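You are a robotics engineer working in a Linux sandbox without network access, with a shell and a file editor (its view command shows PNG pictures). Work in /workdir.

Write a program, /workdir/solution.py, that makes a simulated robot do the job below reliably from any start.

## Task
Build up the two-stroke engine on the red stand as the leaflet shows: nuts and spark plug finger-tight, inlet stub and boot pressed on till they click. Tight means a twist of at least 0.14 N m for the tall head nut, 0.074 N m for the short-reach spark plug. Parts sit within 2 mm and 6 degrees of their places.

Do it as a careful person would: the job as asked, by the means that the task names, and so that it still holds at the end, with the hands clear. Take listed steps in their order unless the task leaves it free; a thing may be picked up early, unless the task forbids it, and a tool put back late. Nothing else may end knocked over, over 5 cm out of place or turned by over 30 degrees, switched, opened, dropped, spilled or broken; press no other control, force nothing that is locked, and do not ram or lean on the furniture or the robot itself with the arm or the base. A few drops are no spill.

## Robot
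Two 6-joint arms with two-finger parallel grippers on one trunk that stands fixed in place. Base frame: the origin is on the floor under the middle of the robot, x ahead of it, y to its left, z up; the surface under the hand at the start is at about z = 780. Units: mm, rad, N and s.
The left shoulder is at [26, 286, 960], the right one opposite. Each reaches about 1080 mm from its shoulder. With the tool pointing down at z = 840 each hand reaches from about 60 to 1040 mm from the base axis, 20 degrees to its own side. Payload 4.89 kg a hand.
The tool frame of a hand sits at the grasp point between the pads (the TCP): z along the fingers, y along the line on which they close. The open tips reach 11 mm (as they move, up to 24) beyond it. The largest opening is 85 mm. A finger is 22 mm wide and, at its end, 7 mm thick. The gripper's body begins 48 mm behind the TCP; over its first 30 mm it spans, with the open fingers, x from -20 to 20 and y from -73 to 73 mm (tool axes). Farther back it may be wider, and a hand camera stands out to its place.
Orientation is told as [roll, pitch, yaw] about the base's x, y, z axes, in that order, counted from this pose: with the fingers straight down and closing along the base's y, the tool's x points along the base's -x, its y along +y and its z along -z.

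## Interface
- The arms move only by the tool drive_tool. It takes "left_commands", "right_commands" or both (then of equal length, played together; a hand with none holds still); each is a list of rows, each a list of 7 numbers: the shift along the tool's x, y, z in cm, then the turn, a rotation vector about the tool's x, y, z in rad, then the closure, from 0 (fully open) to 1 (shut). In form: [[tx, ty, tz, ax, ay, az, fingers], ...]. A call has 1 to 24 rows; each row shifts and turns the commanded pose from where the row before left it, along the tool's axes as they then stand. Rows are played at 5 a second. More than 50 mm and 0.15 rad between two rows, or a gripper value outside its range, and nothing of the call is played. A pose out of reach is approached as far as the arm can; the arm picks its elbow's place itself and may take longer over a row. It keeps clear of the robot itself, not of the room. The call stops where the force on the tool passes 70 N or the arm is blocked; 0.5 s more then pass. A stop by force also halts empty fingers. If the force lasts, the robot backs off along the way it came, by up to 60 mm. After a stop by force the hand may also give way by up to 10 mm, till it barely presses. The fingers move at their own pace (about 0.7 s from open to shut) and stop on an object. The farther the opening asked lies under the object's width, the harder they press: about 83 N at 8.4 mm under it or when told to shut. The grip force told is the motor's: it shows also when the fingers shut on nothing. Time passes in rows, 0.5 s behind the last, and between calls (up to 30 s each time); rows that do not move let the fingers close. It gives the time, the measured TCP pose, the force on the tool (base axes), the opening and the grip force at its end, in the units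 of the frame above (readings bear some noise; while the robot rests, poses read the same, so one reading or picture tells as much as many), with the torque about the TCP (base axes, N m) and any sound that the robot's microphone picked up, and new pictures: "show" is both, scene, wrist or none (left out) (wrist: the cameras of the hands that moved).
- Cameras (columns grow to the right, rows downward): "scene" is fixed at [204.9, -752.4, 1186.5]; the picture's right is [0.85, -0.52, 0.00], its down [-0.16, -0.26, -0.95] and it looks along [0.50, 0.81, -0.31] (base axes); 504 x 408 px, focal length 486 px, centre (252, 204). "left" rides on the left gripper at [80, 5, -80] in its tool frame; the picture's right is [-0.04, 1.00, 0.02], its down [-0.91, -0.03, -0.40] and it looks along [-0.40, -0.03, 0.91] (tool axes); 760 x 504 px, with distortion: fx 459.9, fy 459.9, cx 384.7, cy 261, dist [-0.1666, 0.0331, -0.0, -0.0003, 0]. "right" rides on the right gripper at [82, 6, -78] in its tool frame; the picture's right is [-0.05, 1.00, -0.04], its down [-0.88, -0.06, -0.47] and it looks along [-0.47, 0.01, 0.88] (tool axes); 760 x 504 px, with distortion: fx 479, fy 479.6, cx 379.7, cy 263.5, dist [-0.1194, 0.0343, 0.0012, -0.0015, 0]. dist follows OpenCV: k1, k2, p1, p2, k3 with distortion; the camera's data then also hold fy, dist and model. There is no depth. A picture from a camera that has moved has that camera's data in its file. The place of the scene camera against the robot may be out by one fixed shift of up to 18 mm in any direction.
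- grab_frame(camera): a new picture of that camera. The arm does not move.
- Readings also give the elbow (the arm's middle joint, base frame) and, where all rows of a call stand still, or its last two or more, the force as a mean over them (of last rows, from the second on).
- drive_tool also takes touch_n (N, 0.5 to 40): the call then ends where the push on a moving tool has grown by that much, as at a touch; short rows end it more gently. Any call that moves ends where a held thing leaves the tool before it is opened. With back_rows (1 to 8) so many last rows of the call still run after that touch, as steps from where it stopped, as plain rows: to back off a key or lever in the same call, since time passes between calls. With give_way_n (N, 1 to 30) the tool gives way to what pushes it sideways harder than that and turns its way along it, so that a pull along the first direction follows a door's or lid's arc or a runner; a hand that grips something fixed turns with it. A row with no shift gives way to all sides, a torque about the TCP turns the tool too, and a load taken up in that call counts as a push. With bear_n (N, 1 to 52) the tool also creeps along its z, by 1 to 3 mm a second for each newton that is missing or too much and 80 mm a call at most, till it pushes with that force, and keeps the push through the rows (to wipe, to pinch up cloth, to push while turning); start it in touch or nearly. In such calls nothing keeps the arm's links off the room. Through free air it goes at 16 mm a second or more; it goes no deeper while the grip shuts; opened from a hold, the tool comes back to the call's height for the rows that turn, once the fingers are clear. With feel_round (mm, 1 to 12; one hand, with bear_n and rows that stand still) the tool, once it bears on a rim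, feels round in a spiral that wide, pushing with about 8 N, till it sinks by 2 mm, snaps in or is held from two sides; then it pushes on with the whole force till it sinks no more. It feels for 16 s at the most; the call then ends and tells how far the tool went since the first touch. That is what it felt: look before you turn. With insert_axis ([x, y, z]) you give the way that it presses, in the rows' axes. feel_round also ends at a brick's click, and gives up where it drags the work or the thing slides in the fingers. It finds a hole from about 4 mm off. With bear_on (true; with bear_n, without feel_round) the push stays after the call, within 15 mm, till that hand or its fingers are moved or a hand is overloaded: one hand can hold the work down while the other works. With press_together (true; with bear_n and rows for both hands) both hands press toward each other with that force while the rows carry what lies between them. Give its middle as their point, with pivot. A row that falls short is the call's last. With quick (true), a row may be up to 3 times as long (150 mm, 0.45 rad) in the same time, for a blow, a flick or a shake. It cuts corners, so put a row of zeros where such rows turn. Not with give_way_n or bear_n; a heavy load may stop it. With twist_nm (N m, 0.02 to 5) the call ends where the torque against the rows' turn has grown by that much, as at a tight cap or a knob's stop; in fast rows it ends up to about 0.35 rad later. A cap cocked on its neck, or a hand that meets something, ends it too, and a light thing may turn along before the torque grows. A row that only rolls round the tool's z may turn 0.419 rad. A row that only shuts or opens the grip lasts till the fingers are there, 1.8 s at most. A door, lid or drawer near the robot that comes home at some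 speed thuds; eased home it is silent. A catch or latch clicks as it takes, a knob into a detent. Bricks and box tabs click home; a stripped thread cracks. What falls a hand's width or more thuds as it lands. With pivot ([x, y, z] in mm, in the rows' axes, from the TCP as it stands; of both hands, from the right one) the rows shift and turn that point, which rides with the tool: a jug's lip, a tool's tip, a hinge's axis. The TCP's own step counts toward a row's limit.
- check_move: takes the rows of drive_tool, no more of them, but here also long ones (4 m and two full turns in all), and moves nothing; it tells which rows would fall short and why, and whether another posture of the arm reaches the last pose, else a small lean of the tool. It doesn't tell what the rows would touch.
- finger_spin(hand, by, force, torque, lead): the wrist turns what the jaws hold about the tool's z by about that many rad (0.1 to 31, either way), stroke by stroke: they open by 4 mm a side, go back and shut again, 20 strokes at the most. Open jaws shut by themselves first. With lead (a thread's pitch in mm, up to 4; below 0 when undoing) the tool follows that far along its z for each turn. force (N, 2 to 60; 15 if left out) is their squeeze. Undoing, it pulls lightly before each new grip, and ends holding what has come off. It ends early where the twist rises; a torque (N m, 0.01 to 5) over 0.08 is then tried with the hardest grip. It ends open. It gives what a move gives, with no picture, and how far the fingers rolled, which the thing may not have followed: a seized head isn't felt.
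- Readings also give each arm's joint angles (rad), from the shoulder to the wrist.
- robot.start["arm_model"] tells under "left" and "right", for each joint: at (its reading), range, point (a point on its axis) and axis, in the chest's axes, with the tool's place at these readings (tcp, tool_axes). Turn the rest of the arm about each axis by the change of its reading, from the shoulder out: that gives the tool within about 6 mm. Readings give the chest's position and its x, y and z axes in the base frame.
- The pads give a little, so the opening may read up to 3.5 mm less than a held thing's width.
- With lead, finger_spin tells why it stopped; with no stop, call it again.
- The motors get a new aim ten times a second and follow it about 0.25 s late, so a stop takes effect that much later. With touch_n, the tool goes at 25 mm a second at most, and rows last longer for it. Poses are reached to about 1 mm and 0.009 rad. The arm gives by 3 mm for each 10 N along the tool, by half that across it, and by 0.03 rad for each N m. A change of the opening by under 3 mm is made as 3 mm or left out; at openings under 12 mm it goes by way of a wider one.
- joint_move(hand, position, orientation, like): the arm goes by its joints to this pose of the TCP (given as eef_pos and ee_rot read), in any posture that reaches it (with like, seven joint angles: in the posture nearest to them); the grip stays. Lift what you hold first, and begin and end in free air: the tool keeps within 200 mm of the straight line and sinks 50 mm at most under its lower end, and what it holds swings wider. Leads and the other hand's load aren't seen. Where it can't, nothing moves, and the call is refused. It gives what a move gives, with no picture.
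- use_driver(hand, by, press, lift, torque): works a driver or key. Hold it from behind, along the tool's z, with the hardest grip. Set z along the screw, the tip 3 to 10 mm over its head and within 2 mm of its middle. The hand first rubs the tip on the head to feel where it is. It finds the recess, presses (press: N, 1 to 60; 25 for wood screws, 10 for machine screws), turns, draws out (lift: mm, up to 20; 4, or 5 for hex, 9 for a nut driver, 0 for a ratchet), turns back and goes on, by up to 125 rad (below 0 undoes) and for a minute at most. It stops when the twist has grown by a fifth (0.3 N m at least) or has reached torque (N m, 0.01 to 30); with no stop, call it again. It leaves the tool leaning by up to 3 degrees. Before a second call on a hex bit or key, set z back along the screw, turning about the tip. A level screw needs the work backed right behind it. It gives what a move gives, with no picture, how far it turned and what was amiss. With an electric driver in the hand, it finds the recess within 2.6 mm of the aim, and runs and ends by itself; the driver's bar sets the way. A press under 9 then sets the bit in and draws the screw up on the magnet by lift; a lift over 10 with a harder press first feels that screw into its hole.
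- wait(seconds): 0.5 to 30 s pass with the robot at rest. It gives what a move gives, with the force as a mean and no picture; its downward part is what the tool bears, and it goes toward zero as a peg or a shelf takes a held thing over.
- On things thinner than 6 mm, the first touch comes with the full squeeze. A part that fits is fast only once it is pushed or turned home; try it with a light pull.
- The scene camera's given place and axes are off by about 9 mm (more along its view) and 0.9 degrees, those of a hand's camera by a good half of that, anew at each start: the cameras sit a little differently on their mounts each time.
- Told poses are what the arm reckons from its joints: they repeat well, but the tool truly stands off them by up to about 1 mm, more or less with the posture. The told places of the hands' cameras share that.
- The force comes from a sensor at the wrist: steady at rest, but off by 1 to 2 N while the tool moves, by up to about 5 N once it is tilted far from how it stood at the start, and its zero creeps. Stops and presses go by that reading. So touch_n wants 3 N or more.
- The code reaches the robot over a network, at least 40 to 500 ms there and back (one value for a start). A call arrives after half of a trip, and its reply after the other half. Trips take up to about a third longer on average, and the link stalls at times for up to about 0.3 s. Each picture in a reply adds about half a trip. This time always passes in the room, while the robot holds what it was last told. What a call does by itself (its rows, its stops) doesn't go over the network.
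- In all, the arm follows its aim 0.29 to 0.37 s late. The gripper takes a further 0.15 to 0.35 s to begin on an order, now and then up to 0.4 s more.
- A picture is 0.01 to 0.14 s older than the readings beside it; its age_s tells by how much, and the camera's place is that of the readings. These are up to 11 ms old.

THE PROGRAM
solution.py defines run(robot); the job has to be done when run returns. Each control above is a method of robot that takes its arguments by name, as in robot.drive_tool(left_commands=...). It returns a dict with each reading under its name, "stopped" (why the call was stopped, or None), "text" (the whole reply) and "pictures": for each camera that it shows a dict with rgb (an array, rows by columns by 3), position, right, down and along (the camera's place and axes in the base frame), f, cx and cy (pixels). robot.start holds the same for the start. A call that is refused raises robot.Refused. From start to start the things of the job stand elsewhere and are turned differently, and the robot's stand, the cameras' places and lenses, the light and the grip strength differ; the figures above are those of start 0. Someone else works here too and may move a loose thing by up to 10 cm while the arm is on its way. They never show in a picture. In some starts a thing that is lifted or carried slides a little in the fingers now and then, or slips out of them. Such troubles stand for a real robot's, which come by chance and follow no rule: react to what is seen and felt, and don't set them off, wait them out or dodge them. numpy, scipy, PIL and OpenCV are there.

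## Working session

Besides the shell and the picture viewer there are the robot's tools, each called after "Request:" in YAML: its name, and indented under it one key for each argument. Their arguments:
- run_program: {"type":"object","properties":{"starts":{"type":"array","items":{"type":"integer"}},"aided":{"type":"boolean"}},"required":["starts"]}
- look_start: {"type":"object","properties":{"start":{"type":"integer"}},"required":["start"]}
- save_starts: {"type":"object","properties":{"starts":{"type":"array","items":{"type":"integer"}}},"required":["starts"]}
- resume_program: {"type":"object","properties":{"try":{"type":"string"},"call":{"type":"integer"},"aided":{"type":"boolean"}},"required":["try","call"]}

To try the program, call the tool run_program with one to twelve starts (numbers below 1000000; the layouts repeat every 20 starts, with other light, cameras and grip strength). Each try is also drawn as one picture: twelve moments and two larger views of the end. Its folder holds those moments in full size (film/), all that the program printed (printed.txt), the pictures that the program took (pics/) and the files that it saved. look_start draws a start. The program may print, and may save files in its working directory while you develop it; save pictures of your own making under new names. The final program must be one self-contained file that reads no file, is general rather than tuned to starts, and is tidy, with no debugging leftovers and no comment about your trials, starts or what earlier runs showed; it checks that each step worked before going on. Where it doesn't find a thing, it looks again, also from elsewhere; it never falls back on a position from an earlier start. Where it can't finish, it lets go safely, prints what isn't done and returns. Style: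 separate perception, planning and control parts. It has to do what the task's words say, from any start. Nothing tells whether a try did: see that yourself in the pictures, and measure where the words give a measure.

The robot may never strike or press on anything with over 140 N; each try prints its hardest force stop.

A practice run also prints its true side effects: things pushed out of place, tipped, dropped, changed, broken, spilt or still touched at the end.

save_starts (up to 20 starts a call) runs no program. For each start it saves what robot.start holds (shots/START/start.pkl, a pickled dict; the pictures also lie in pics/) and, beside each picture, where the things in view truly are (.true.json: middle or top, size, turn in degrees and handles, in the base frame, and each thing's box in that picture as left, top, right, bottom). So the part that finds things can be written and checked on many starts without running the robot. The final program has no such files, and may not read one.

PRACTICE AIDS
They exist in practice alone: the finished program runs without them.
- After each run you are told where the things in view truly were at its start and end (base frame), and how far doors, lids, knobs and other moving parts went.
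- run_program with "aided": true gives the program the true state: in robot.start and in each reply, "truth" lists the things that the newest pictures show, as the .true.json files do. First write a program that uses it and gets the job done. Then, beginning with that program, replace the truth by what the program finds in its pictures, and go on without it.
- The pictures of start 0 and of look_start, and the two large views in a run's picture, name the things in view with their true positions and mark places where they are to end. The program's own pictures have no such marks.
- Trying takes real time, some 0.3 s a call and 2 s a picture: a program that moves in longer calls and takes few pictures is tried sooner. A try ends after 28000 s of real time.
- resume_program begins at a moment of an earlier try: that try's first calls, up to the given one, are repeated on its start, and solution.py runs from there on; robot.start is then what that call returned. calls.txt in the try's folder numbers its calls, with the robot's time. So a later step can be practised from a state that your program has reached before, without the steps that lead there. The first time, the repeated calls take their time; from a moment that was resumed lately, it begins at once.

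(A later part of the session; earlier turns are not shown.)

Request:
run_program:
  starts: [0,1,2,3]
  aided: true

```text
start 0: the program ran to its end; ended at 69 s after 51 calls; force stops 0; side effects: none; picture: runs/005_start0/film.png
truly, at the start (base frame, mm): reed valve block middle [718.0, -296.0, 807.0], turned 49.0 degrees; green base gasket middle [505.0, 196.0, 805.0], turned -84.0 degrees; finned cylinder barrel middle [694.0, 203.0, 827.0], turned 115.0 degrees; copper head gasket middle [492.0, 323.0, 805.0], turned -73.0 degrees; cylinder head middle [610.0, 332.0, 812.0], turned -160.0 degrees; hollow dowel middle [523.0, -208.0, 795.0], turned -127.0 degrees; head washer middle [541.0, -138.0, 798.0], turned 108.0 degrees; hollow dowel middle [731.0, -113.0, 795.0], turned -176.0 degrees; head washer middle [544.0, -180.0, 798.0], turned 67.0 degrees; head washer middle [547.0, -222.0, 798.0], turned 98.0 degrees; head washer middle [549.0, -262.0, 798.0], turned 91.0 degrees; rubber inlet stub middle [614.0, -338.0, 795.0], turned 27.0 degrees; tall head nut middle [668.0, -314.0, 794.0], turned -6.0 degrees; tall head nut middle [607.0, -119.0, 795.0], turned -170.0 degrees; tall head nut middle [754.0, -249.0, 795.0], turned -152.0 degrees; tall head nut middle [665.0, -173.0, 795.0], turned -114.0 degrees
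truly, at the end (base frame, mm): reed valve block middle [718.0, -296.0, 807.0], turned 49.0 degrees; green base gasket middle [505.0, 196.0, 805.0], turned -84.0 degrees; finned cylinder barrel middle [694.0, 203.0, 827.0], turned 115.0 degrees; copper head gasket middle [492.0, 323.0, 805.0], turned -73.0 degrees; cylinder head middle [610.0, 332.0, 812.0], turned -160.0 degrees; hollow dowel middle [523.0, -208.0, 795.0], turned -127.0 degrees; head washer middle [541.0, -138.0, 798.0], turned 108.0 degrees; hollow dowel middle [731.0, -113.0, 795.0], turned -176.0 degrees; head washer middle [544.0, -180.0, 798.0], turned 67.0 degrees; head washer middle [547.0, -222.0, 798.0], turned 98.0 degrees; head washer middle [549.0, -262.0, 798.0], turned 91.0 degrees; rubber inlet stub middle [614.0, -338.0, 795.0], turned 27.0 degrees; tall head nut middle [668.0, -314.0, 794.0], turned -6.0 degrees; tall head nut middle [607.0, -119.0, 795.0], turned -170.0 degrees; tall head nut middle [754.0, -249.0, 795.0], turned -152.0 degrees; tall head nut middle [665.0, -173.0, 795.0], turned -114.0 degrees

start 1: the program ran to its end; ended at 84 s after 49 calls; force stops 0; side effects: none; picture: runs/005_start1/film.png
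truly, at the start (base frame, mm): reed valve block middle [552.0, -224.0, 811.0], turned -59.0 degrees; green base gasket middle [341.0, 286.0, 807.0], turned -82.0 degrees; finned cylinder barrel middle [517.0, 318.0, 830.0], turned -86.0 degrees; copper head gasket middle [325.0, 398.0, 806.0], turned -84.0 degrees; cylinder head middle [452.0, 417.0, 813.0], turned -82.0 degrees; head washer middle [373.0, -40.0, 802.0], turned -101.0 degrees; hollow dowel middle [399.0, -118.0, 799.0], turned -106.0 degrees; head washer middle [370.0, -81.0, 802.0], turned -79.0 degrees; head washer middle [368.0, -123.0, 802.0], turned -89.0 degrees; head washer middle [366.0, -164.0, 802.0], turned -75.0 degrees; rubber inlet stub middle [353.0, -56.0, 807.0], turned 102.0 degrees; tall head nut middle [505.0, -254.0, 790.0], turned 133.0 degrees; tall head nut middle [436.0, -203.0, 799.0], turned 41.0 degrees; tall head nut middle [336.0, -272.0, 790.0], turned -51.0 degrees; tall head nut middle [500.0, -108.0, 799.0], turned -163.0 degrees; short-reach spark plug middle [440.0, -56.0, 802.0], turned 145.0 degrees
truly, at the end (base frame, mm): reed valve block middle [552.0, -224.0, 811.0], turned -59.0 degrees; green base gasket middle [341.0, 286.0, 807.0], turned -82.0 degrees; finned cylinder barrel middle [517.0, 318.0, 830.0], turned -86.0 degrees; copper head gasket middle [325.0, 398.0, 806.0], turned -84.0 degrees; cylinder head middle [452.0, 417.0, 813.0], turned -82.0 degrees; hollow dowel middle [403.0, -214.0, 799.0], turned -170.0 degrees; head washer middle [373.0, -40.0, 802.0], turned -101.0 degrees; hollow dowel middle [399.0, -118.0, 799.0], turned -106.0 degrees; head washer middle [370.0, -81.0, 802.0], turned -79.0 degrees; head washer middle [368.0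, -123.0, 802.0], turned -89.0 degrees; head washer middle [366.0, -164.0, 802.0], turned -75.0 degrees; rubber inlet stub middle [353.0, -56.0, 807.0], turned 102.0 degrees; tall head nut middle [505.0, -254.0, 790.0], turned 133.0 degrees; tall head nut middle [436.0, -203.0, 799.0], turned 41.0 degrees; tall head nut middle [336.0, -272.0, 790.0], turned -51.0 degrees; tall head nut middle [500.0, -108.0, 799.0], turned -163.0 degrees

start 2: the program ran to its end; ended at 74 s after 51 calls; force stops 0; side effects: none; picture: runs/005_start2/film.png
truly, at the start (base frame, mm): reed valve block middle [485.0, -211.0, 817.0], turned -2.0 degrees; green base gasket middle [404.0, 149.0, 809.0], turned -88.0 degrees; finned cylinder barrel middle [543.0, 155.0, 837.0], turned -88.0 degrees; copper head gasket middle [399.0, 279.0, 809.0], turned -58.0 degrees; cylinder head middle [553.0, 284.0, 817.0], turned -125.0 degrees; hollow dowel middle [504.0, -393.0, 803.0], turned 127.0 degrees; head washer middle [395.0, -225.0, 806.0], turned 78.0 degrees; hollow dowel middle [584.0, -401.0, 803.0], turned -56.0 degrees; head washer middle [399.0, -272.0, 806.0], turned -63.0 degrees; head washer middle [403.0, -318.0, 806.0], turned -92.0 degrees; head washer middle [407.0, -365.0, 806.0], turned -86.0 degrees; rubber inlet stub middle [457.0, -403.0, 813.0], turned -166.0 degrees; tall head nut middle [538.0, -300.0, 803.0], turned 19.0 degrees; tall head nut middle [385.0, -318.0, 803.0], turned 58.0 degrees; tall head nut middle [549.0, -370.0, 803.0], turned -113.0 degrees; tall head nut middle [535.0, -207.0, 803.0], turned -90.0 degrees
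truly, at the end (base frame, mm): reed valve block middle [485.0, -211.0, 817.0], turned -2.0 degrees; green base gasket middle [404.0, 149.0, 809.0], turned -88.0 degrees; finned cylinder barrel middle [543.0, 155.0, 837.0], turned -88.0 degrees; copper head gasket middle [399.0, 279.0, 809.0], turned -58.0 degrees; cylinder head middle [553.0, 284.0, 817.0], turned -125.0 degrees; hollow dowel middle [504.0, -393.0, 803.0], turned 127.0 degrees; head washer middle [395.0, -225.0, 806.0], turned 78.0 degrees; hollow dowel middle [584.0, -401.0, 803.0], turned -56.0 degrees; head washer middle [399.0, -272.0, 806.0], turned -63.0 degrees; head washer middle [403.0, -318.0, 806.0], turned -92.0 degrees; head washer middle [407.0, -365.0, 806.0], turned -86.0 degrees; rubber inlet stub middle [457.0, -403.0, 813.0], turned -166.0 degrees; tall head nut middle [538.0, -300.0, 803.0], turned 19.0 degrees; tall head nut middle [385.0, -318.0, 803.0], turned 58.0 degrees; tall head nut middle [549.0, -370.0, 803.0], turned -113.0 degrees; tall head nut middle [535.0, -207.0, 803.0], turned -90.0 degrees

start 3: the program ran to its end; ended at 76 s after 51 calls; force stops 0; side effects: none; picture: runs/005_start3/film.png
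truly, at the start (base frame, mm): reed valve block middle [725.0, -139.0, 791.0], turned 132.0 degrees; green base gasket middle [596.0, 234.0, 795.0], turned -93.0 degrees; finned cylinder barrel middle [775.0, 234.0, 818.0], turned -143.0 degrees; copper head gasket middle [604.0, 350.0, 795.0], turned -89.0 degrees; cylinder head middle [736.0, 358.0, 802.0], turned -81.0 degrees; hollow dowel middle [763.0, -300.0, 787.0], turned 176.0 degrees; head washer middle [547.0, -185.0, 790.0], turned -74.0 degrees; hollow dowel middle [575.0, -180.0, 787.0], turned -83.0 degrees; head washer middle [548.0, -227.0, 790.0], turned 96.0 degrees; head washer middle [548.0, -268.0, 790.0], turned 87.0 degrees; head washer middle [548.0, -309.0, 790.0], turned 113.0 degrees; rubber inlet stub middle [722.0, -291.0, 796.0], turned 72.0 degrees; tall head nut middle [685.0, -362.0, 787.0], turned 113.0 degrees; tall head nut middle [505.0, -352.0, 778.0], turned 175.0 degrees; tall head nut middle [670.0, -260.0, 787.0], turned 77.0 degrees; tall head nut middle [525.0, -202.0, 787.0], turned 48.0 degrees
truly, at the end (base frame, mm): reed valve block middle [725.0, -139.0, 791.0], turned 132.0 degrees; green base gasket middle [596.0, 234.0, 795.0], turned -93.0 degrees; finned cylinder barrel middle [775.0, 234.0, 818.0], turned -143.0 degrees; copper head gasket middle [604.0, 350.0, 795.0], turned -89.0 degrees; cylinder head middle [736.0, 358.0, 802.0], turned -81.0 degrees; hollow dowel middle [763.0, -300.0, 787.0], turned 176.0 degrees; head washer middle [547.0, -185.0, 790.0], turned -74.0 degrees; hollow dowel middle [575.0, -180.0, 787.0], turned -83.0 degrees; head washer middle [548.0, -227.0, 790.0], turned 96.0 degrees; head washer middle [548.0, -268.0,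 790.0], turned 87.0 degrees; head washer middle [548.0, -309.0, 790.0], turned 113.0 degrees; rubber inlet stub middle [722.0, -291.0, 796.0], turned 72.0 degrees; tall head nut middle [685.0, -362.0, 787.0], turned 113.0 degrees; tall head nut middle [505.0, -352.0, 778.0], turned 175.0 degrees; tall head nut middle [670.0, -260.0, 787.0], turned 77.0 degrees; tall head nut middle [525.0, -202.0, 787.0], turned 48.0 degrees
```

```bash
ls /workdir/runs /workdir/runs/*start3
```

```text
/workdir/runs:
003_start0
004_start0
005_start0
005_start1
005_start2
005_start3

/workdir/runs/005_start3:
calls.txt
film
film.png
log.pkl
pics
printed.txt
solution.py
```

Request:
run_program:
  starts: [4,5,6,7,8,9,10,11,12,13,14,15]
  aided: true

```text
start 4: the program ran to its end; ended at 81 s after 51 calls; force stops 0; side effects: none; picture: runs/006_start4/film.png
truly, at the start (base frame, mm): reed valve block middle [701.0, -363.0, 810.0], turned 145.0 degrees; green base gasket middle [654.0, 208.0, 804.0], turned -100.0 degrees; finned cylinder barrel middle [767.0, 167.0, 830.0], turned 107.0 degrees; copper head gasket middle [674.0, 336.0, 803.0], turned -90.0 degrees; cylinder head middle [817.0, 312.0, 811.0], turned -100.0 degrees; hollow dowel middle [773.0, -337.0, 797.0], turned -58.0 degrees; head washer middle [581.0, -205.0, 800.0], turned -93.0 degrees; hollow dowel middle [784.0, -209.0, 797.0], turned -154.0 degrees; head washer middle [575.0, -250.0, 800.0], turned -76.0 degrees; head washer middle [569.0, -295.0, 800.0], turned -110.0 degrees; head washer middle [563.0, -341.0, 800.0], turned 98.0 degrees; rubber inlet stub middle [695.0, -300.0, 806.0], turned -88.0 degrees; tall head nut middle [648.0, -252.0, 797.0], turned 17.0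 degrees; tall head nut middle [648.0, -310.0, 797.0], turned -3.0 degrees; tall head nut middle [562.0, -391.0, 797.0], turned -45.0 degrees; tall head nut middle [736.0, -417.0, 797.0], turned 126.0 degrees
truly, at the end (base frame, mm): reed valve block middle [701.0, -363.0, 810.0], turned 145.0 degrees; green base gasket middle [654.0, 208.0, 804.0], turned -100.0 degrees; finned cylinder barrel middle [767.0, 167.0, 830.0], turned 107.0 degrees; copper head gasket middle [674.0, 336.0, 803.0], turned -90.0 degrees; cylinder head middle [817.0, 312.0, 811.0], turned -100.0 degrees; hollow dowel middle [773.0, -337.0, 797.0], turned -58.0 degrees; head washer middle [581.0, -205.0, 800.0], turned -93.0 degrees; hollow dowel middle [784.0, -209.0, 797.0], turned -154.0 degrees; head washer middle [575.0, -250.0, 800.0], turned -76.0 degrees; head washer middle [569.0, -295.0, 800.0], turned -110.0 degrees; head washer middle [563.0, -341.0, 800.0], turned 98.0 degrees; rubber inlet stub middle [695.0, -300.0, 806.0], turned -88.0 degrees; tall head nut middle [648.0, -252.0, 797.0], turned 17.0 degrees; tall head nut middle [648.0, -310.0, 797.0], turned -3.0 degrees; tall head nut middle [562.0, -391.0, 797.0], turned -45.0 degrees; tall head nut middle [736.0, -417.0, 797.0], turned 126.0 degrees

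start 5: the program ran to its end; ended at 76 s after 49 calls; force stops 0; side effects: none; picture: runs/006_start5/film.png
truly, at the start (base frame, mm): reed valve block middle [601.0, -326.0, 814.0], turned 4.0 degrees; green base gasket middle [606.0, 187.0, 812.0], turned -101.0 degrees; finned cylinder barrel middle [790.0, 98.0, 833.0], turned -31.0 degrees; copper head gasket middle [631.0, 315.0, 811.0], turned 68.0 degrees; cylinder head middle [755.0, 292.0, 818.0], turned 22.0 degrees; hollow dowel middle [642.0, -355.0, 801.0], turned -168.0 degrees; head washer middle [529.0, -201.0, 804.0], turned 87.0 degrees; hollow dowel middle [606.0, -384.0, 801.0], turned 178.0 degrees; head washer middle [516.0, -240.0, 804.0], turned -112.0 degrees; head washer middle [504.0, -279.0, 804.0], turned 66.0 degrees; rubber inlet stub middle [643.0, -248.0, 810.0], turned -65.0 degrees; tall head nut middle [485.0, -150.0, 793.0], turned -117.0 degrees; tall head nut middle [708.0, -414.0, 793.0], turned -25.0 degrees; tall head nut middle [715.0, -365.0, 796.0], turned -80.0 degrees; short-reach spark plug middle [626.0, -429.0, 804.0], turned 22.0 degrees; spark plug boot middle [526.0, -391.0, 805.0], turned -19.0 degrees
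truly, at the end (base frame, mm): reed valve block middle [601.0, -326.0, 814.0], turned 4.0 degrees; green base gasket middle [606.0, 187.0, 812.0], turned -101.0 degrees; finned cylinder barrel middle [790.0, 98.0, 833.0], turned -31.0 degrees; cylinder head middle [755.0, 292.0, 818.0], turned 22.0 degrees; hollow dowel middle [642.0, -355.0, 801.0], turned -168.0 degrees; head washer middle [529.0, -201.0, 804.0], turned 87.0 degrees; hollow dowel middle [606.0, -384.0, 801.0], turned 178.0 degrees; head washer middle [516.0, -240.0, 804.0], turned -112.0 degrees; head washer middle [504.0, -279.0, 804.0], turned 66.0 degrees; head washer middle [491.0, -319.0, 804.0], turned 87.0 degrees; rubber inlet stub middle [643.0, -248.0, 810.0], turned -65.0 degrees; tall head nut middle [485.0, -150.0, 793.0], turned -117.0 degrees; tall head nut middle [708.0, -414.0, 793.0], turned -25.0 degrees; tall head nut middle [715.0, -365.0, 796.0], turned -80.0 degrees; tall head nut middle [482.0, -362.0, 801.0], turned 95.0 degrees; short-reach spark plug middle [626.0, -429.0, 804.0], turned 22.0 degrees

start 6: the program ran to its end; ended at 68 s after 45 calls; force stops 0; side effects: none; picture: runs/006_start6/film.png
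truly, at the start (base frame, mm): reed valve block middle [563.0, -161.0, 804.0], turned 179.0 degrees; green base gasket middle [413.0, 226.0, 801.0], turned -100.0 degrees; finned cylinder barrel middle [562.0, 153.0, 823.0], turned -168.0 degrees; copper head gasket middle [433.0, 342.0, 801.0], turned 64.0 degrees; cylinder head middle [552.0, 333.0, 808.0], turned 141.0 degrees; hollow dowel middle [478.0, -267.0, 791.0], turned 82.0 degrees; rubber inlet stub middle [527.0, -234.0, 800.0], turned 32.0 degrees; tall head nut middle [530.0, -361.0, 791.0], turned -7.0 degrees; tall head nut middle [484.0, -208.0, 791.0], turned -73.0 degrees; short-reach spark plug middle [574.0, -304.0, 794.0], turned 13.0 degrees; spark plug boot middle [500.0, -307.0, 794.0], turned -83.0 degrees; long paper towel middle [701.0, -428.0, 778.0], its own corners [[617.0, -341.0, 776.0], [591.0, -437.0, 776.0], [789.0, -473.0, 779.0], [732.0, -369.0, 779.0]], 100% lying open; stand-mounted crankcase middle [502.0, -6.0, 866.0], turned -97.0 degrees; creased paper towel middle [701.0, -493.0, 778.0], its own corners [[647.0, -432.0, 777.0], [660.0, -545.0, 777.0], [777.0, -551.0, 776.0], [774.0, -470.0, 777.0]], 100% lying open; flat paper towel middle [754.0, -383.0, 777.0], its own corners [[689.0, -279.0, 776.0], [641.0, -459.0, 776.0], [815.0, -468.0, 785.0], [869.0, -323.0, 776.0]], 100% lying open; crumpled tissue middle [790.0, -388.0, 785.0]
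truly, at the end (base frame, mm): reed valve block middle [563.0, -161.0, 804.0], turned 179.0 degrees; green base gasket middle [413.0, 226.0, 801.0], turned -100.0 degrees; finned cylinder barrel middle [562.0, 153.0, 823.0], turned -168.0 degrees; copper head gasket middle [433.0, 342.0, 801.0], turned 64.0 degrees; cylinder head middle [552.0, 333.0, 808.0], turned 141.0 degrees; hollow dowel middle [478.0, -267.0, 791.0], turned 82.0 degrees; head washer middle [377.0, -158.0, 794.0], turned -109.0 degrees; hollow dowel middle [358.0, -318.0, 791.0], turned -57.0 degrees; head washer middle [371.0, -198.0, 794.0], turned 73.0 degrees; head washer middle [365.0, -240.0, 794.0], turned 72.0 degrees; head washer middle [359.0, -281.0, 794.0], turned -88.0 degrees; rubber inlet stub middle [527.0, -234.0, 800.0], turned 32.0 degrees; tall head nut middle [419.0, -245.0, 791.0], turned 110.0 degrees; tall head nut middle [441.0, -302.0, 791.0], turned -38.0 degrees; tall head nut middle [530.0, -361.0, 791.0], turned -7.0 degrees; tall head nut middle [484.0, -208.0, 791.0], turned -73.0 degrees

start 7: the program ran to its end; ended at 70 s after 51 calls; force stops 0; side effects: none; picture: runs/006_start7/film.png
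truly, at the start (base frame, mm): reed valve block middle [600.0, -295.0, 804.0], turned -78.0 degrees; green base gasket middle [579.0, 264.0, 806.0], turned -93.0 degrees; finned cylinder barrel middle [766.0, 282.0, 831.0], turned 125.0 degrees; copper head gasket middle [585.0, 384.0, 806.0], turned -81.0 degrees; cylinder head middle [713.0, 393.0, 814.0], turned 59.0 degrees; hollow dowel middle [634.0, -216.0, 800.0], turned -31.0 degrees; head washer middle [546.0, -74.0, 803.0], turned -101.0 degrees; hollow dowel middle [568.0, -120.0, 800.0], turned 0.0 degrees; head washer middle [541.0, -116.0, 803.0], turned -79.0 degrees; head washer middle [535.0, -158.0, 803.0], turned -112.0 degrees; head washer middle [529.0, -201.0, 803.0], turned -93.0 degrees; rubber inlet stub middle [668.0, -203.0, 809.0], turned -165.0 degrees; tall head nut middle [671.0, -152.0, 800.0], turned -65.0 degrees; tall head nut middle [585.0, -89.0, 800.0], turned -36.0 degrees; tall head nut middle [509.0, -197.0, 800.0], turned -34.0 degrees; tall head nut middle [730.0, -269.0, 800.0], turned 89.0 degrees
truly, at the end (base frame, mm): reed valve block middle [600.0, -295.0, 804.0], turned -78.0 degrees; green base gasket middle [579.0, 264.0, 806.0], turned -93.0 degrees; finned cylinder barrel middle [766.0, 282.0, 831.0], turned 125.0 degrees; copper head gasket middle [585.0, 384.0, 806.0], turned -81.0 degrees; cylinder head middle [713.0, 393.0, 814.0], turned 59.0 degrees; hollow dowel middle [634.0, -216.0, 800.0], turned -31.0 degrees; head washer middle [546.0, -74.0, 803.0], turned -101.0 degrees; hollow dowel middle [568.0, -120.0, 800.0], turned 0.0 degrees; head washer middle [541.0, -116.0, 803.0], turned -79.0 degrees; head washer middle [535.0, -158.0, 803.0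], turned -112.0 degrees; head washer middle [529.0, -201.0, 803.0], turned -93.0 degrees; rubber inlet stub middle [668.0, -203.0, 809.0], turned -165.0 degrees; tall head nut middle [671.0, -152.0, 800.0], turned -65.0 degrees; tall head nut middle [585.0, -89.0, 800.0], turned -36.0 degrees; tall head nut middle [509.0, -197.0, 800.0], turned -34.0 degrees; tall head nut middle [730.0, -269.0, 800.0], turned 89.0 degrees

start 8: the program ran to its end; ended at 79 s after 51 calls; force stops 0; side effects: none; picture: runs/006_start8/film.png
truly, at the start (base frame, mm): reed valve block middle [596.0, -62.0, 801.0], turned -43.0 degrees; green base gasket middle [433.0, 288.0, 796.0], turned -79.0 degrees; finned cylinder barrel middle [620.0, 348.0, 820.0], turned 106.0 degrees; copper head gasket middle [411.0, 409.0, 795.0], turned -88.0 degrees; cylinder head middle [529.0, 436.0, 803.0], turned 170.0 degrees; hollow dowel middle [507.0, -60.0, 779.0], turned -57.0 degrees; head washer middle [484.0, -110.0, 791.0], turned -69.0 degrees; hollow dowel middle [552.0, -111.0, 788.0], turned -52.0 degrees; head washer middle [494.0, -153.0, 791.0], turned 112.0 degrees; head washer middle [505.0, -196.0, 791.0], turned 97.0 degrees; head washer middle [516.0, -239.0, 791.0], turned -51.0 degrees; rubber inlet stub middle [744.0, -241.0, 797.0], turned -159.0 degrees; tall head nut middle [529.0, -301.0, 788.0], turned -58.0 degrees; tall head nut middle [654.0, -266.0, 788.0], turned 134.0 degrees; tall head nut middle [591.0, -163.0, 788.0], turned -101.0 degrees; tall head nut middle [715.0, -173.0, 788.0], turned -85.0 degrees
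truly, at the end (base frame, mm): reed valve block middle [596.0, -62.0, 801.0], turned -43.0 degrees; green base gasket middle [433.0, 288.0, 796.0], turned -79.0 degrees; finned cylinder barrel middle [620.0, 348.0, 820.0], turned 106.0 degrees; copper head gasket middle [411.0, 409.0, 795.0], turned -88.0 degrees; cylinder head middle [529.0, 436.0, 803.0], turned 170.0 degrees; hollow dowel middle [507.0, -60.0, 779.0], turned -57.0 degrees; head washer middle [484.0, -110.0, 791.0], turned -69.0 degrees; hollow dowel middle [552.0, -111.0, 788.0], turned -52.0 degrees; head washer middle [494.0, -153.0, 791.0], turned 112.0 degrees; head washer middle [505.0, -196.0, 791.0], turned 97.0 degrees; head washer middle [516.0, -239.0, 791.0], turned -51.0 degrees; rubber inlet stub middle [744.0, -241.0, 797.0], turned -159.0 degrees; tall head nut middle [529.0, -301.0, 788.0], turned -58.0 degrees; tall head nut middle [654.0, -266.0, 788.0], turned 134.0 degrees; tall head nut middle [591.0, -163.0, 788.0], turned -101.0 degrees; tall head nut middle [715.0, -173.0, 788.0], turned -85.0 degrees

start 9: the program ran to its end; ended at 81 s after 51 calls; force stops 0; side effects: none; picture: runs/006_start9/film.png
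truly, at the start (base frame, mm): reed valve block middle [343.0, -225.0, 807.0], turned 154.0 degrees; green base gasket middle [350.0, 295.0, 803.0], turned -87.0 degrees; finned cylinder barrel middle [550.0, 289.0, 826.0], turned 22.0 degrees; copper head gasket middle [342.0, 425.0, 803.0], turned 113.0 degrees; cylinder head middle [485.0, 434.0, 810.0], turned -87.0 degrees; hollow dowel middle [538.0, -67.0, 794.0], turned -12.0 degrees; head washer middle [355.0, -51.0, 797.0], turned 97.0 degrees; hollow dowel middle [442.0, -107.0, 794.0], turned 149.0 degrees; head washer middle [355.0, -93.0, 797.0], turned 82.0 degrees; head washer middle [355.0, -137.0, 797.0], turned -95.0 degrees; rubber inlet stub middle [491.0, -140.0, 803.0], turned 94.0 degrees; tall head nut middle [414.0, -164.0, 794.0], turned 139.0 degrees; tall head nut middle [562.0, -170.0, 794.0], turned -48.0 degrees; tall head nut middle [497.0, -201.0, 794.0], turned -86.0 degrees; tall head nut middle [507.0, -258.0, 785.0], turned 100.0 degrees; short-reach spark plug middle [556.0, -245.0, 797.0], turned -23.0 degrees
truly, at the end (base frame, mm): reed valve block middle [343.0, -225.0, 807.0], turned 154.0 degrees; green base gasket middle [350.0, 295.0, 803.0], turned -87.0 degrees; finned cylinder barrel middle [550.0, 289.0, 826.0], turned 22.0 degrees; copper head gasket middle [342.0, 425.0, 803.0], turned 113.0 degrees; cylinder head middle [485.0, 434.0, 810.0], turned -87.0 degrees; hollow dowel middle [538.0, -67.0, 794.0], turned -12.0 degrees; head washer middle [355.0, -51.0, 797.0], turned 97.0 degrees; hollow dowel middle [442.0, -107.0, 794.0], turned 149.0 degrees; head washer middle [355.0, -93.0, 797.0], turned 82.0 degrees; head washer middle [355.0, -137.0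, 797.0], turned -95.0 degrees; rubber inlet stub middle [491.0, -140.0, 803.0], turned 94.0 degrees; tall head nut middle [414.0, -164.0, 794.0], turned 139.0 degrees; tall head nut middle [562.0, -170.0, 794.0], turned -48.0 degrees; tall head nut middle [497.0, -201.0, 794.0], turned -86.0 degrees; tall head nut middle [507.0, -258.0, 785.0], turned 100.0 degrees; short-reach spark plug middle [556.0, -245.0, 797.0], turned -23.0 degrees

start 10: the program ran to its end; ended at 82 s after 49 calls; force stops 0; side effects: none; picture: runs/006_start10/film.png
truly, at the start (base frame, mm): reed valve block middle [640.0, -91.0, 797.0], turned 69.0 degrees; green base gasket middle [565.0, 308.0, 801.0], turned -101.0 degrees; finned cylinder barrel middle [740.0, 236.0, 828.0], turned 22.0 degrees; copper head gasket middle [591.0, 423.0, 801.0], turned -105.0 degrees; cylinder head middle [714.0, 397.0, 809.0], turned -101.0 degrees; hollow dowel middle [606.0, -180.0, 794.0], turned -77.0 degrees; head washer middle [465.0, -112.0, 797.0], turned -100.0 degrees; head washer middle [459.0, -158.0, 797.0], turned -95.0 degrees; head washer middle [452.0, -204.0, 797.0], turned 72.0 degrees; head washer middle [446.0, -250.0, 797.0], turned 91.0 degrees; rubber inlet stub middle [534.0, -237.0, 804.0], turned 154.0 degrees; tall head nut middle [518.0, -92.0, 794.0], turned 116.0 degrees; tall head nut middle [616.0, -214.0, 794.0], turned 0.0 degrees; tall head nut middle [543.0, -179.0, 794.0], turned 45.0 degrees; tall head nut middle [586.0, -215.0, 794.0], turned 13.0 degrees; short-reach spark plug middle [585.0, -331.0, 798.0], turned 86.0 degrees
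truly, at the end (base frame, mm): reed valve block middle [640.0, -91.0, 797.0], turned 69.0 degrees; green base gasket middle [565.0, 308.0, 801.0], turned -101.0 degrees; finned cylinder barrel middle [740.0, 236.0, 828.0], turned 22.0 degrees; copper head gasket middle [591.0, 423.0, 801.0], turned -105.0 degrees; cylinder head middle [714.0, 397.0, 809.0], turned -101.0 degrees; hollow dowel middle [606.0, -180.0, 794.0], turned -77.0 degrees; head washer middle [465.0, -112.0, 797.0], turned -100.0 degrees; hollow dowel middle [466.0, -302.0, 794.0], turned -93.0 degrees; head washer middle [459.0, -158.0, 797.0], turned -95.0 degrees; head washer middle [452.0, -204.0, 797.0], turned 72.0 degrees; head washer middle [446.0, -250.0, 797.0], turned 91.0 degrees; rubber inlet stub middle [534.0, -237.0, 804.0], turned 154.0 degrees; tall head nut middle [518.0, -92.0, 794.0], turned 116.0 degrees; tall head nut middle [616.0, -214.0, 794.0], turned 0.0 degrees; tall head nut middle [543.0, -179.0, 794.0], turned 45.0 degrees; tall head nut middle [586.0, -215.0, 794.0], turned 13.0 degrees

start 11: the program ran to its end; ended at 68 s after 51 calls; force stops 0; side effects: none; picture: runs/006_start11/film.png
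truly, at the start (base frame, mm): reed valve block middle [699.0, -207.0, 812.0], turned -170.0 degrees; green base gasket middle [498.0, 129.0, 808.0], turned -81.0 degrees; finned cylinder barrel middle [639.0, 152.0, 831.0], turned -81.0 degrees; copper head gasket middle [477.0, 258.0, 808.0], turned 113.0 degrees; cylinder head middle [614.0, 269.0, 815.0], turned -37.0 degrees; hollow dowel middle [792.0, -423.0, 791.0], turned -108.0 degrees; head washer middle [529.0, -258.0, 802.0], turned 107.0 degrees; hollow dowel middle [652.0, -293.0, 799.0], turned 19.0 degrees; head washer middle [534.0, -300.0, 802.0], turned -82.0 degrees; head washer middle [540.0, -342.0, 802.0], turned -104.0 degrees; head washer middle [546.0, -384.0, 802.0], turned 91.0 degrees; rubber inlet stub middle [755.0, -330.0, 808.0], turned -128.0 degrees; tall head nut middle [661.0, -268.0, 799.0], turned -116.0 degrees; tall head nut middle [537.0, -368.0, 799.0], turned -88.0 degrees; tall head nut middle [605.0, -434.0, 799.0], turned -35.0 degrees; tall head nut middle [582.0, -400.0, 799.0], turned 168.0 degrees
truly, at the end (base frame, mm): reed valve block middle [699.0, -207.0, 812.0], turned -170.0 degrees; green base gasket middle [498.0, 129.0, 808.0], turned -81.0 degrees; finned cylinder barrel middle [639.0, 152.0, 831.0], turned -81.0 degrees; copper head gasket middle [477.0, 258.0, 808.0], turned 113.0 degrees; cylinder head middle [614.0, 269.0, 815.0], turned -37.0 degrees; hollow dowel middle [792.0, -423.0, 791.0], turned -108.0 degrees; head washer middle [529.0, -258.0, 802.0], turned 107.0 degrees; hollow dowel middle [652.0, -293.0, 799.0], turned 19.0 degrees; head washer middle [534.0, -300.0, 802.0], turned -82.0 degrees; head washer middle [540.0,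 -342.0, 802.0], turned -104.0 degrees; head washer middle [546.0, -384.0, 802.0], turned 91.0 degrees; rubber inlet stub middle [755.0, -330.0, 808.0], turned -128.0 degrees; tall head nut middle [661.0, -268.0, 799.0], turned -116.0 degrees; tall head nut middle [537.0, -368.0, 799.0], turned -88.0 degrees; tall head nut middle [605.0, -434.0, 799.0], turned -35.0 degrees; tall head nut middle [582.0, -400.0, 799.0], turned 168.0 degrees

start 12: the program ran to its end; ended at 84 s after 51 calls; force stops 0; side effects: none; picture: runs/006_start12/film.png
truly, at the start (base frame, mm): reed valve block middle [687.0, -346.0, 809.0], turned 112.0 degrees; green base gasket middle [616.0, 198.0, 806.0], turned -90.0 degrees; finned cylinder barrel middle [800.0, 169.0, 828.0], turned -134.0 degrees; copper head gasket middle [614.0, 318.0, 805.0], turned 101.0 degrees; cylinder head middle [754.0, 303.0, 812.0], turned 105.0 degrees; hollow dowel middle [563.0, -209.0, 797.0], turned 110.0 degrees; head washer middle [590.0, -202.0, 800.0], turned -86.0 degrees; hollow dowel middle [639.0, -272.0, 797.0], turned -112.0 degrees; head washer middle [593.0, -243.0, 800.0], turned 107.0 degrees; head washer middle [596.0, -285.0, 800.0], turned 106.0 degrees; head washer middle [599.0, -326.0, 800.0], turned -88.0 degrees; rubber inlet stub middle [775.0, -371.0, 805.0], turned -118.0 degrees; tall head nut middle [804.0, -284.0, 796.0], turned 171.0 degrees; tall head nut middle [737.0, -262.0, 796.0], turned 24.0 degrees; tall head nut middle [666.0, -153.0, 788.0], turned -56.0 degrees; tall head nut middle [779.0, -286.0, 796.0], turned -51.0 degrees
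truly, at the end (base frame, mm): reed valve block middle [687.0, -346.0, 809.0], turned 112.0 degrees; green base gasket middle [616.0, 198.0, 806.0], turned -90.0 degrees; finned cylinder barrel middle [800.0, 169.0, 828.0], turned -134.0 degrees; copper head gasket middle [614.0, 318.0, 805.0], turned 101.0 degrees; cylinder head middle [754.0, 303.0, 812.0], turned 105.0 degrees; hollow dowel middle [563.0, -209.0, 797.0], turned 110.0 degrees; head washer middle [590.0, -202.0, 800.0], turned -86.0 degrees; hollow dowel middle [639.0, -272.0, 797.0], turned -112.0 degrees; head washer middle [593.0, -243.0, 800.0], turned 107.0 degrees; head washer middle [596.0, -285.0, 800.0], turned 106.0 degrees; head washer middle [599.0, -326.0, 800.0], turned -88.0 degrees; rubber inlet stub middle [775.0, -371.0, 805.0], turned -118.0 degrees; tall head nut middle [804.0, -284.0, 796.0], turned 171.0 degrees; tall head nut middle [737.0, -262.0, 796.0], turned 24.0 degrees; tall head nut middle [666.0, -153.0, 788.0], turned -56.0 degrees; tall head nut middle [779.0, -286.0, 796.0], turned -51.0 degrees

start 13: the program ran to its end; ended at 71 s after 47 calls; force stops 0; side effects: none; picture: runs/006_start13/film.png
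truly, at the start (base frame, mm): reed valve block middle [505.0, -98.0, 801.0], turned 89.0 degrees; green base gasket middle [318.0, 272.0, 798.0], turned -80.0 degrees; finned cylinder barrel middle [432.0, 239.0, 819.0], turned 103.0 degrees; copper head gasket middle [299.0, 382.0, 797.0], turned -99.0 degrees; cylinder head middle [408.0, 396.0, 804.0], turned 78.0 degrees; rubber inlet stub middle [504.0, -165.0, 796.0], turned 0.0 degrees; tall head nut middle [582.0, -263.0, 779.0], turned 179.0 degrees; tall head nut middle [501.0, -28.0, 779.0], turned -92.0 degrees; tall head nut middle [414.0, -203.0, 787.0], turned 80.0 degrees; tall head nut middle [493.0, -288.0, 779.0], turned 172.0 degrees; short-reach spark plug middle [404.0, -255.0, 791.0], turned 44.0 degrees; spark plug boot middle [448.0, -291.0, 786.0], turned -154.0 degrees; long paper towel middle [702.0, -302.0, 774.0], its own corners [[605.0, -229.0, 773.0], [596.0, -329.0, 773.0], [797.0, -332.0, 775.0], [723.0, -238.0, 775.0]], 100% lying open; creased paper towel middle [713.0, -366.0, 774.0], its own corners [[650.0, -315.0, 774.0], [681.0, -424.0, 773.0], [797.0, -411.0, 773.0], [782.0, -331.0, 774.0]], 100% lying open; flat paper towel middle [748.0, -249.0, 773.0], its own corners [[666.0, -157.0, 773.0], [648.0, -342.0, 773.0], [821.0, -322.0, 782.0], [851.0, -170.0, 773.0]], 100% lying open; crumpled tissue middle [783.0, -248.0, 781.0]
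truly, at the end (base frame, mm): reed valve block middle [505.0, -98.0, 801.0], turned 89.0 degrees; green base gasket middle [318.0, 272.0, 798.0], turned -80.0 degrees; finned cylinder barrel middle [432.0, 239.0, 819.0], turned 103.0 degrees; copper head gasket middle [299.0, 382.0, 797.0], turned -99.0 degrees; cylinder head middle [408.0, 396.0, 804.0], turned 78.0 degrees; hollow dowel middle [357.0, -145.0, 788.0], turned 24.0 degrees; head washer middle [340.0, -85.0, 790.0], turned -77.0 degrees; hollow dowel middle [432.0, -186.0, 788.0], turned -153.0 degrees; head washer middle [340.0, -125.0, 790.0], turned 72.0 degrees; head washer middle [339.0, -166.0, 790.0], turned -103.0 degrees; head washer middle [338.0, -207.0, 790.0], turned -75.0 degrees; rubber inlet stub middle [504.0, -165.0, 796.0], turned 0.0 degrees; tall head nut middle [582.0, -263.0, 779.0], turned 179.0 degrees; tall head nut middle [501.0, -28.0, 779.0], turned -92.0 degrees; tall head nut middle [414.0, -203.0, 787.0], turned 80.0 degrees; tall head nut middle [493.0, -288.0, 779.0], turned 172.0 degrees

start 14: the program ran to its end; ended at 70 s after 51 calls; force stops 0; side effects: none; picture: runs/006_start14/film.png
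truly, at the start (base frame, mm): reed valve block middle [372.0, -313.0, 816.0], turned -143.0 degrees; green base gasket middle [293.0, 205.0, 813.0], turned -87.0 degrees; finned cylinder barrel middle [493.0, 252.0, 835.0], turned 75.0 degrees; copper head gasket middle [288.0, 333.0, 813.0], turned 88.0 degrees; cylinder head middle [435.0, 347.0, 820.0], turned -155.0 degrees; hollow dowel middle [422.0, -203.0, 803.0], turned -83.0 degrees; hollow dowel middle [389.0, -187.0, 803.0], turned 0.0 degrees; rubber inlet stub middle [445.0, -159.0, 812.0], turned -72.0 degrees; tall head nut middle [345.0, -370.0, 803.0], turned -100.0 degrees; tall head nut middle [442.0, -221.0, 803.0], turned 40.0 degrees; tall head nut middle [453.0, -359.0, 803.0], turned 13.0 degrees; tall head nut middle [436.0, -276.0, 803.0], turned -98.0 degrees; short-reach spark plug middle [421.0, -370.0, 806.0], turned -31.0 degrees; spark plug boot middle [523.0, -344.0, 807.0], turned 97.0 degrees; stand-mounted crankcase middle [451.0, 0.0, 879.0], turned -100.0 degrees; paper offcut middle [687.0, 72.0, 806.0], its own corners [[646.0, 117.0, 799.0], [681.0, 23.0, 788.0], [706.0, 37.0, 803.0], [716.0, 117.0, 830.0]], 100% lying open
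truly, at the end (base frame, mm): reed valve block middle [372.0, -313.0, 816.0], turned -143.0 degrees; green base gasket middle [293.0, 205.0, 813.0], turned -87.0 degrees; finned cylinder barrel middle [493.0, 252.0, 835.0], turned 75.0 degrees; copper head gasket middle [288.0, 333.0, 813.0], turned 88.0 degrees; cylinder head middle [435.0, 347.0, 820.0], turned -155.0 degrees; hollow dowel middle [422.0, -203.0, 803.0], turned -83.0 degrees; head washer middle [309.0, -183.0, 806.0], turned 99.0 degrees; hollow dowel middle [389.0, -187.0, 803.0], turned 0.0 degrees; head washer middle [309.0, -224.0, 806.0], turned -105.0 degrees; head washer middle [311.0, -267.0, 806.0], turned -102.0 degrees; rubber inlet stub middle [445.0, -159.0, 812.0], turned -72.0 degrees; tall head nut middle [345.0, -370.0, 803.0], turned -100.0 degrees; tall head nut middle [442.0, -221.0, 803.0], turned 40.0 degrees; tall head nut middle [453.0, -359.0, 803.0], turned 13.0 degrees; tall head nut middle [436.0, -276.0, 803.0], turned -98.0 degrees; short-reach spark plug middle [421.0, -370.0, 806.0], turned -31.0 degrees

start 15: the program ran to its end; ended at 66 s after 51 calls; force stops 0; side effects: none; picture: runs/006_start15/film.png
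truly, at the start (base frame, mm): reed valve block middle [613.0, -94.0, 815.0], turned 64.0 degrees; green base gasket middle [509.0, 263.0, 809.0], turned -86.0 degrees; finned cylinder barrel middle [702.0, 235.0, 834.0], turned 78.0 degrees; copper head gasket middle [499.0, 391.0, 809.0], turned -69.0 degrees; cylinder head middle [629.0, 394.0, 816.0], turned 129.0 degrees; hollow dowel middle [617.0, -213.0, 802.0], turned 124.0 degrees; head washer middle [506.0, -126.0, 805.0], turned -104.0 degrees; hollow dowel middle [660.0, -250.0, 802.0], turned -65.0 degrees; head washer middle [512.0, -168.0, 805.0], turned -68.0 degrees; head washer middle [518.0, -212.0, 805.0], turned -94.0 degrees; head washer middle [523.0, -254.0, 805.0], turned -76.0 degrees; rubber inlet stub middle [648.0, -189.0, 811.0], turned -147.0 degrees; tall head nut middle [585.0, -210.0, 802.0], turned 48.0 degrees; tall head nut middle [508.0, -298.0, 802.0], turned 104.0 degrees; tall head nut middle [566.0, -300.0, 802.0], turned 58.0 degrees; tall head nut middle [690.0, -240.0, 802.0], turned 90.0 degrees
truly, at the end (base frame, mm): reed valve block middle [613.0, -94.0, 815.0], turned 64.0 degrees; green base gasket middle [509.0, 263.0, 809.0], turned -86.0 degrees; finned cylinder barrel middle [702.0, 235.0, 834.0], turned 78.0 degrees; copper head gasket middle [499.0, 391.0, 809.0], turned -69.0 degrees; cylinder head middle [629.0, 394.0, 816.0], turned 129.0 degrees; hollow dowel middle [617.0, -213.0, 802.0], turned 124.0 degrees; head washer middle [506.0, -126.0, 805.0], turned -104.0 degrees; hollow dowel middle [660.0, -250.0, 802.0], turned -65.0 degrees; head washer middle [512.0, -168.0, 805.0], turned -68.0 degrees; head washer middle [518.0, -212.0, 805.0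], turned -94.0 degrees; head washer middle [523.0, -254.0, 805.0], turned -76.0 degrees; rubber inlet stub middle [648.0, -189.0, 811.0], turned -147.0 degrees; tall head nut middle [585.0, -210.0, 802.0], turned 48.0 degrees; tall head nut middle [508.0, -298.0, 802.0], turned 104.0 degrees; tall head nut middle [566.0, -300.0, 802.0], turned 58.0 degrees; tall head nut middle [690.0, -240.0, 802.0], turned 90.0 degrees
```

Request:
run_program:
  starts: [16,17,18,19]
  aided: true

```text
start 16: the program ran to its end; ended at 77 s after 51 calls; force stops 0; side effects: none; picture: runs/007_start16/film.png
truly, at the start (base frame, mm): reed valve block middle [633.0, -161.0, 813.0], turned 168.0 degrees; green base gasket middle [568.0, 200.0, 806.0], turned -86.0 degrees; finned cylinder barrel middle [771.0, 229.0, 833.0], turned 95.0 degrees; copper head gasket middle [559.0, 334.0, 806.0], turned -70.0 degrees; cylinder head middle [689.0, 325.0, 814.0], turned -149.0 degrees; hollow dowel middle [763.0, -192.0, 800.0], turned -174.0 degrees; head washer middle [565.0, -153.0, 803.0], turned 98.0 degrees; hollow dowel middle [689.0, -125.0, 800.0], turned -124.0 degrees; head washer middle [567.0, -198.0, 803.0], turned -78.0 degrees; head washer middle [568.0, -243.0, 803.0], turned 104.0 degrees; head washer middle [569.0, -288.0, 803.0], turned 59.0 degrees; rubber inlet stub middle [730.0, -294.0, 809.0], turned 165.0 degrees; tall head nut middle [682.0, -323.0, 800.0], turned 106.0 degrees; tall head nut middle [706.0, -132.0, 800.0], turned 21.0 degrees; tall head nut middle [787.0, -322.0, 800.0], turned -105.0 degrees; tall head nut middle [559.0, -336.0, 800.0], turned -128.0 degrees
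truly, at the end (base frame, mm): reed valve block middle [633.0, -161.0, 813.0], turned 168.0 degrees; green base gasket middle [568.0, 200.0, 806.0], turned -86.0 degrees; finned cylinder barrel middle [771.0, 229.0, 833.0], turned 95.0 degrees; copper head gasket middle [559.0, 334.0, 806.0], turned -70.0 degrees; cylinder head middle [689.0, 325.0, 814.0], turned -149.0 degrees; hollow dowel middle [763.0, -192.0, 800.0], turned -174.0 degrees; head washer middle [565.0, -153.0, 803.0], turned 98.0 degrees; hollow dowel middle [689.0, -125.0, 800.0], turned -124.0 degrees; head washer middle [567.0, -198.0, 803.0], turned -78.0 degrees; head washer middle [568.0, -243.0, 803.0], turned 104.0 degrees; head washer middle [569.0, -288.0, 803.0], turned 59.0 degrees; rubber inlet stub middle [730.0, -294.0, 809.0], turned 165.0 degrees; tall head nut middle [682.0, -323.0, 800.0], turned 106.0 degrees; tall head nut middle [706.0, -132.0, 800.0], turned 21.0 degrees; tall head nut middle [787.0, -322.0, 800.0], turned -105.0 degrees; tall head nut middle [559.0, -336.0, 800.0], turned -128.0 degrees

start 17: the program ran to its end; ended at 70 s after 51 calls; force stops 0; side effects: none; picture: runs/007_start17/film.png
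truly, at the start (base frame, mm): reed valve block middle [741.0, -315.0, 804.0], turned 79.0 degrees; green base gasket middle [670.0, 124.0, 797.0], turned -100.0 degrees; finned cylinder barrel middle [793.0, 103.0, 822.0], turned -133.0 degrees; copper head gasket middle [692.0, 237.0, 797.0], turned -129.0 degrees; cylinder head middle [814.0, 216.0, 805.0], turned -100.0 degrees; hollow dowel middle [705.0, -485.0, 789.0], turned -14.0 degrees; head washer middle [565.0, -269.0, 792.0], turned 60.0 degrees; hollow dowel middle [526.0, -445.0, 789.0], turned -49.0 degrees; head washer middle [556.0, -313.0, 792.0], turned -82.0 degrees; head washer middle [548.0, -357.0, 792.0], turned 69.0 degrees; head washer middle [539.0, -402.0, 792.0], turned 67.0 degrees; rubber inlet stub middle [595.0, -452.0, 798.0], turned 161.0 degrees; tall head nut middle [667.0, -398.0, 789.0], turned 31.0 degrees; tall head nut middle [634.0, -470.0, 789.0], turned 147.0 degrees; tall head nut middle [519.0, -384.0, 789.0], turned -69.0 degrees; tall head nut middle [678.0, -430.0, 789.0], turned 44.0 degrees
truly, at the end (base frame, mm): reed valve block middle [741.0, -315.0, 804.0], turned 79.0 degrees; green base gasket middle [670.0, 124.0, 797.0], turned -100.0 degrees; finned cylinder barrel middle [793.0, 103.0, 822.0], turned -133.0 degrees; copper head gasket middle [692.0, 237.0, 797.0], turned -129.0 degrees; cylinder head middle [814.0, 216.0, 805.0], turned -100.0 degrees; hollow dowel middle [705.0, -485.0, 789.0], turned -14.0 degrees; head washer middle [565.0, -269.0, 792.0], turned 60.0 degrees; hollow dowel middle [526.0, -445.0, 789.0], turned -49.0 degrees; head washer middle [556.0, -313.0, 792.0], turned -82.0 degrees; head washer middle [548.0, -357.0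, 792.0], turned 69.0 degrees; head washer middle [539.0, -402.0, 792.0], turned 67.0 degrees; rubber inlet stub middle [595.0, -452.0, 798.0], turned 161.0 degrees; tall head nut middle [667.0, -398.0, 789.0], turned 31.0 degrees; tall head nut middle [634.0, -470.0, 789.0], turned 147.0 degrees; tall head nut middle [519.0, -384.0, 789.0], turned -69.0 degrees; tall head nut middle [678.0, -430.0, 789.0], turned 44.0 degrees

start 18: the program ran to its end; ended at 72 s after 51 calls; force stops 0; side effects: none; picture: runs/007_start18/film.png
truly, at the start (base frame, mm): reed valve block middle [686.0, -269.0, 802.0], turned -4.0 degrees; green base gasket middle [525.0, 261.0, 797.0], turned -82.0 degrees; finned cylinder barrel middle [715.0, 255.0, 822.0], turned 135.0 degrees; copper head gasket middle [504.0, 375.0, 797.0], turned 100.0 degrees; cylinder head middle [633.0, 394.0, 805.0], turned -82.0 degrees; hollow dowel middle [739.0, -261.0, 788.0], turned -165.0 degrees; head washer middle [547.0, -127.0, 791.0], turned -82.0 degrees; hollow dowel middle [621.0, -112.0, 788.0], turned -169.0 degrees; head washer middle [557.0, -171.0, 791.0], turned 85.0 degrees; head washer middle [568.0, -214.0, 791.0], turned 98.0 degrees; head washer middle [578.0, -257.0, 791.0], turned -89.0 degrees; rubber inlet stub middle [663.0, -173.0, 798.0], turned -107.0 degrees; tall head nut middle [603.0, -143.0, 788.0], turned -148.0 degrees; tall head nut middle [521.0, -117.0, 788.0], turned -24.0 degrees; tall head nut middle [622.0, -277.0, 788.0], turned -140.0 degrees; tall head nut middle [574.0, -288.0, 788.0], turned 63.0 degrees
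truly, at the end (base frame, mm): reed valve block middle [689.0, -222.0, 802.0], turned -4.0 degrees; green base gasket middle [525.0, 261.0, 797.0], turned -82.0 degrees; finned cylinder barrel middle [715.0, 255.0, 822.0], turned 135.0 degrees; copper head gasket middle [504.0, 375.0, 797.0], turned 100.0 degrees; cylinder head middle [633.0, 394.0, 805.0], turned -82.0 degrees; hollow dowel middle [739.0, -261.0, 788.0], turned -165.0 degrees; head washer middle [547.0, -127.0, 791.0], turned -82.0 degrees; hollow dowel middle [621.0, -112.0, 788.0], turned -169.0 degrees; head washer middle [557.0, -171.0, 791.0], turned 85.0 degrees; head washer middle [568.0, -214.0, 791.0], turned 98.0 degrees; head washer middle [578.0, -257.0, 791.0], turned -89.0 degrees; rubber inlet stub middle [663.0, -173.0, 798.0], turned -107.0 degrees; tall head nut middle [601.0, -140.0, 788.0], turned 131.0 degrees; tall head nut middle [523.0, -114.0, 788.0], turned 57.0 degrees; tall head nut middle [619.0, -275.0, 788.0], turned 139.0 degrees; tall head nut middle [572.0, -286.0, 788.0], turned 145.0 degrees

start 19: the program ran to its end; ended at 89 s after 51 calls; force stops 0; side effects: none; picture: runs/007_start19/film.png
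truly, at the start (base frame, mm): reed valve block middle [720.0, -310.0, 814.0], turned 9.0 degrees; green base gasket middle [481.0, 125.0, 807.0], turned -74.0 degrees; finned cylinder barrel middle [586.0, 135.0, 832.0], turned 45.0 degrees; copper head gasket middle [449.0, 242.0, 807.0], turned 97.0 degrees; cylinder head middle [585.0, 286.0, 814.0], turned 118.0 degrees; hollow dowel middle [770.0, -361.0, 800.0], turned 105.0 degrees; head washer middle [545.0, -287.0, 803.0], turned -88.0 degrees; hollow dowel middle [633.0, -369.0, 800.0], turned 46.0 degrees; head washer middle [552.0, -329.0, 803.0], turned 105.0 degrees; head washer middle [558.0, -372.0, 803.0], turned -88.0 degrees; head washer middle [565.0, -414.0, 803.0], turned 110.0 degrees; rubber inlet stub middle [672.0, -316.0, 809.0], turned -71.0 degrees; tall head nut middle [641.0, -405.0, 800.0], turned -111.0 degrees; tall head nut middle [783.0, -437.0, 800.0], turned 175.0 degrees; tall head nut middle [548.0, -440.0, 800.0], turned -67.0 degrees; tall head nut middle [535.0, -266.0, 800.0], turned -153.0 degrees
truly, at the end (base frame, mm): reed valve block middle [720.0, -310.0, 814.0], turned 9.0 degrees; green base gasket middle [481.0, 125.0, 807.0], turned -74.0 degrees; finned cylinder barrel middle [586.0, 135.0, 832.0], turned 45.0 degrees; copper head gasket middle [449.0, 242.0, 807.0], turned 97.0 degrees; cylinder head middle [585.0, 286.0, 814.0], turned 118.0 degrees; hollow dowel middle [770.0, -361.0, 800.0], turned 105.0 degrees; head washer middle [545.0, -287.0, 803.0], turned -88.0 degrees; hollow dowel middle [633.0, -369.0, 800.0], turned 46.0 degrees; head washer middle [552.0, -329.0, 803.0], turned 105.0 degrees; head washer middle [558.0, -372.0, 803.0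], turned -88.0 degrees; head washer middle [565.0, -414.0, 803.0], turned 110.0 degrees; rubber inlet stub middle [672.0, -316.0, 809.0], turned -71.0 degrees; tall head nut middle [641.0, -405.0, 800.0], turned -111.0 degrees; tall head nut middle [783.0, -437.0, 800.0], turned 175.0 degrees; tall head nut middle [548.0, -440.0, 800.0], turned -67.0 degrees; tall head nut middle [535.0, -266.0, 800.0], turned -153.0 degrees
```

```bash
df -h /workdir | tail -1; du -sh /workdir/runs
```

```text
/dev/vda        252G  1.9G   80G   3% /
384M	/workdir/runs
```

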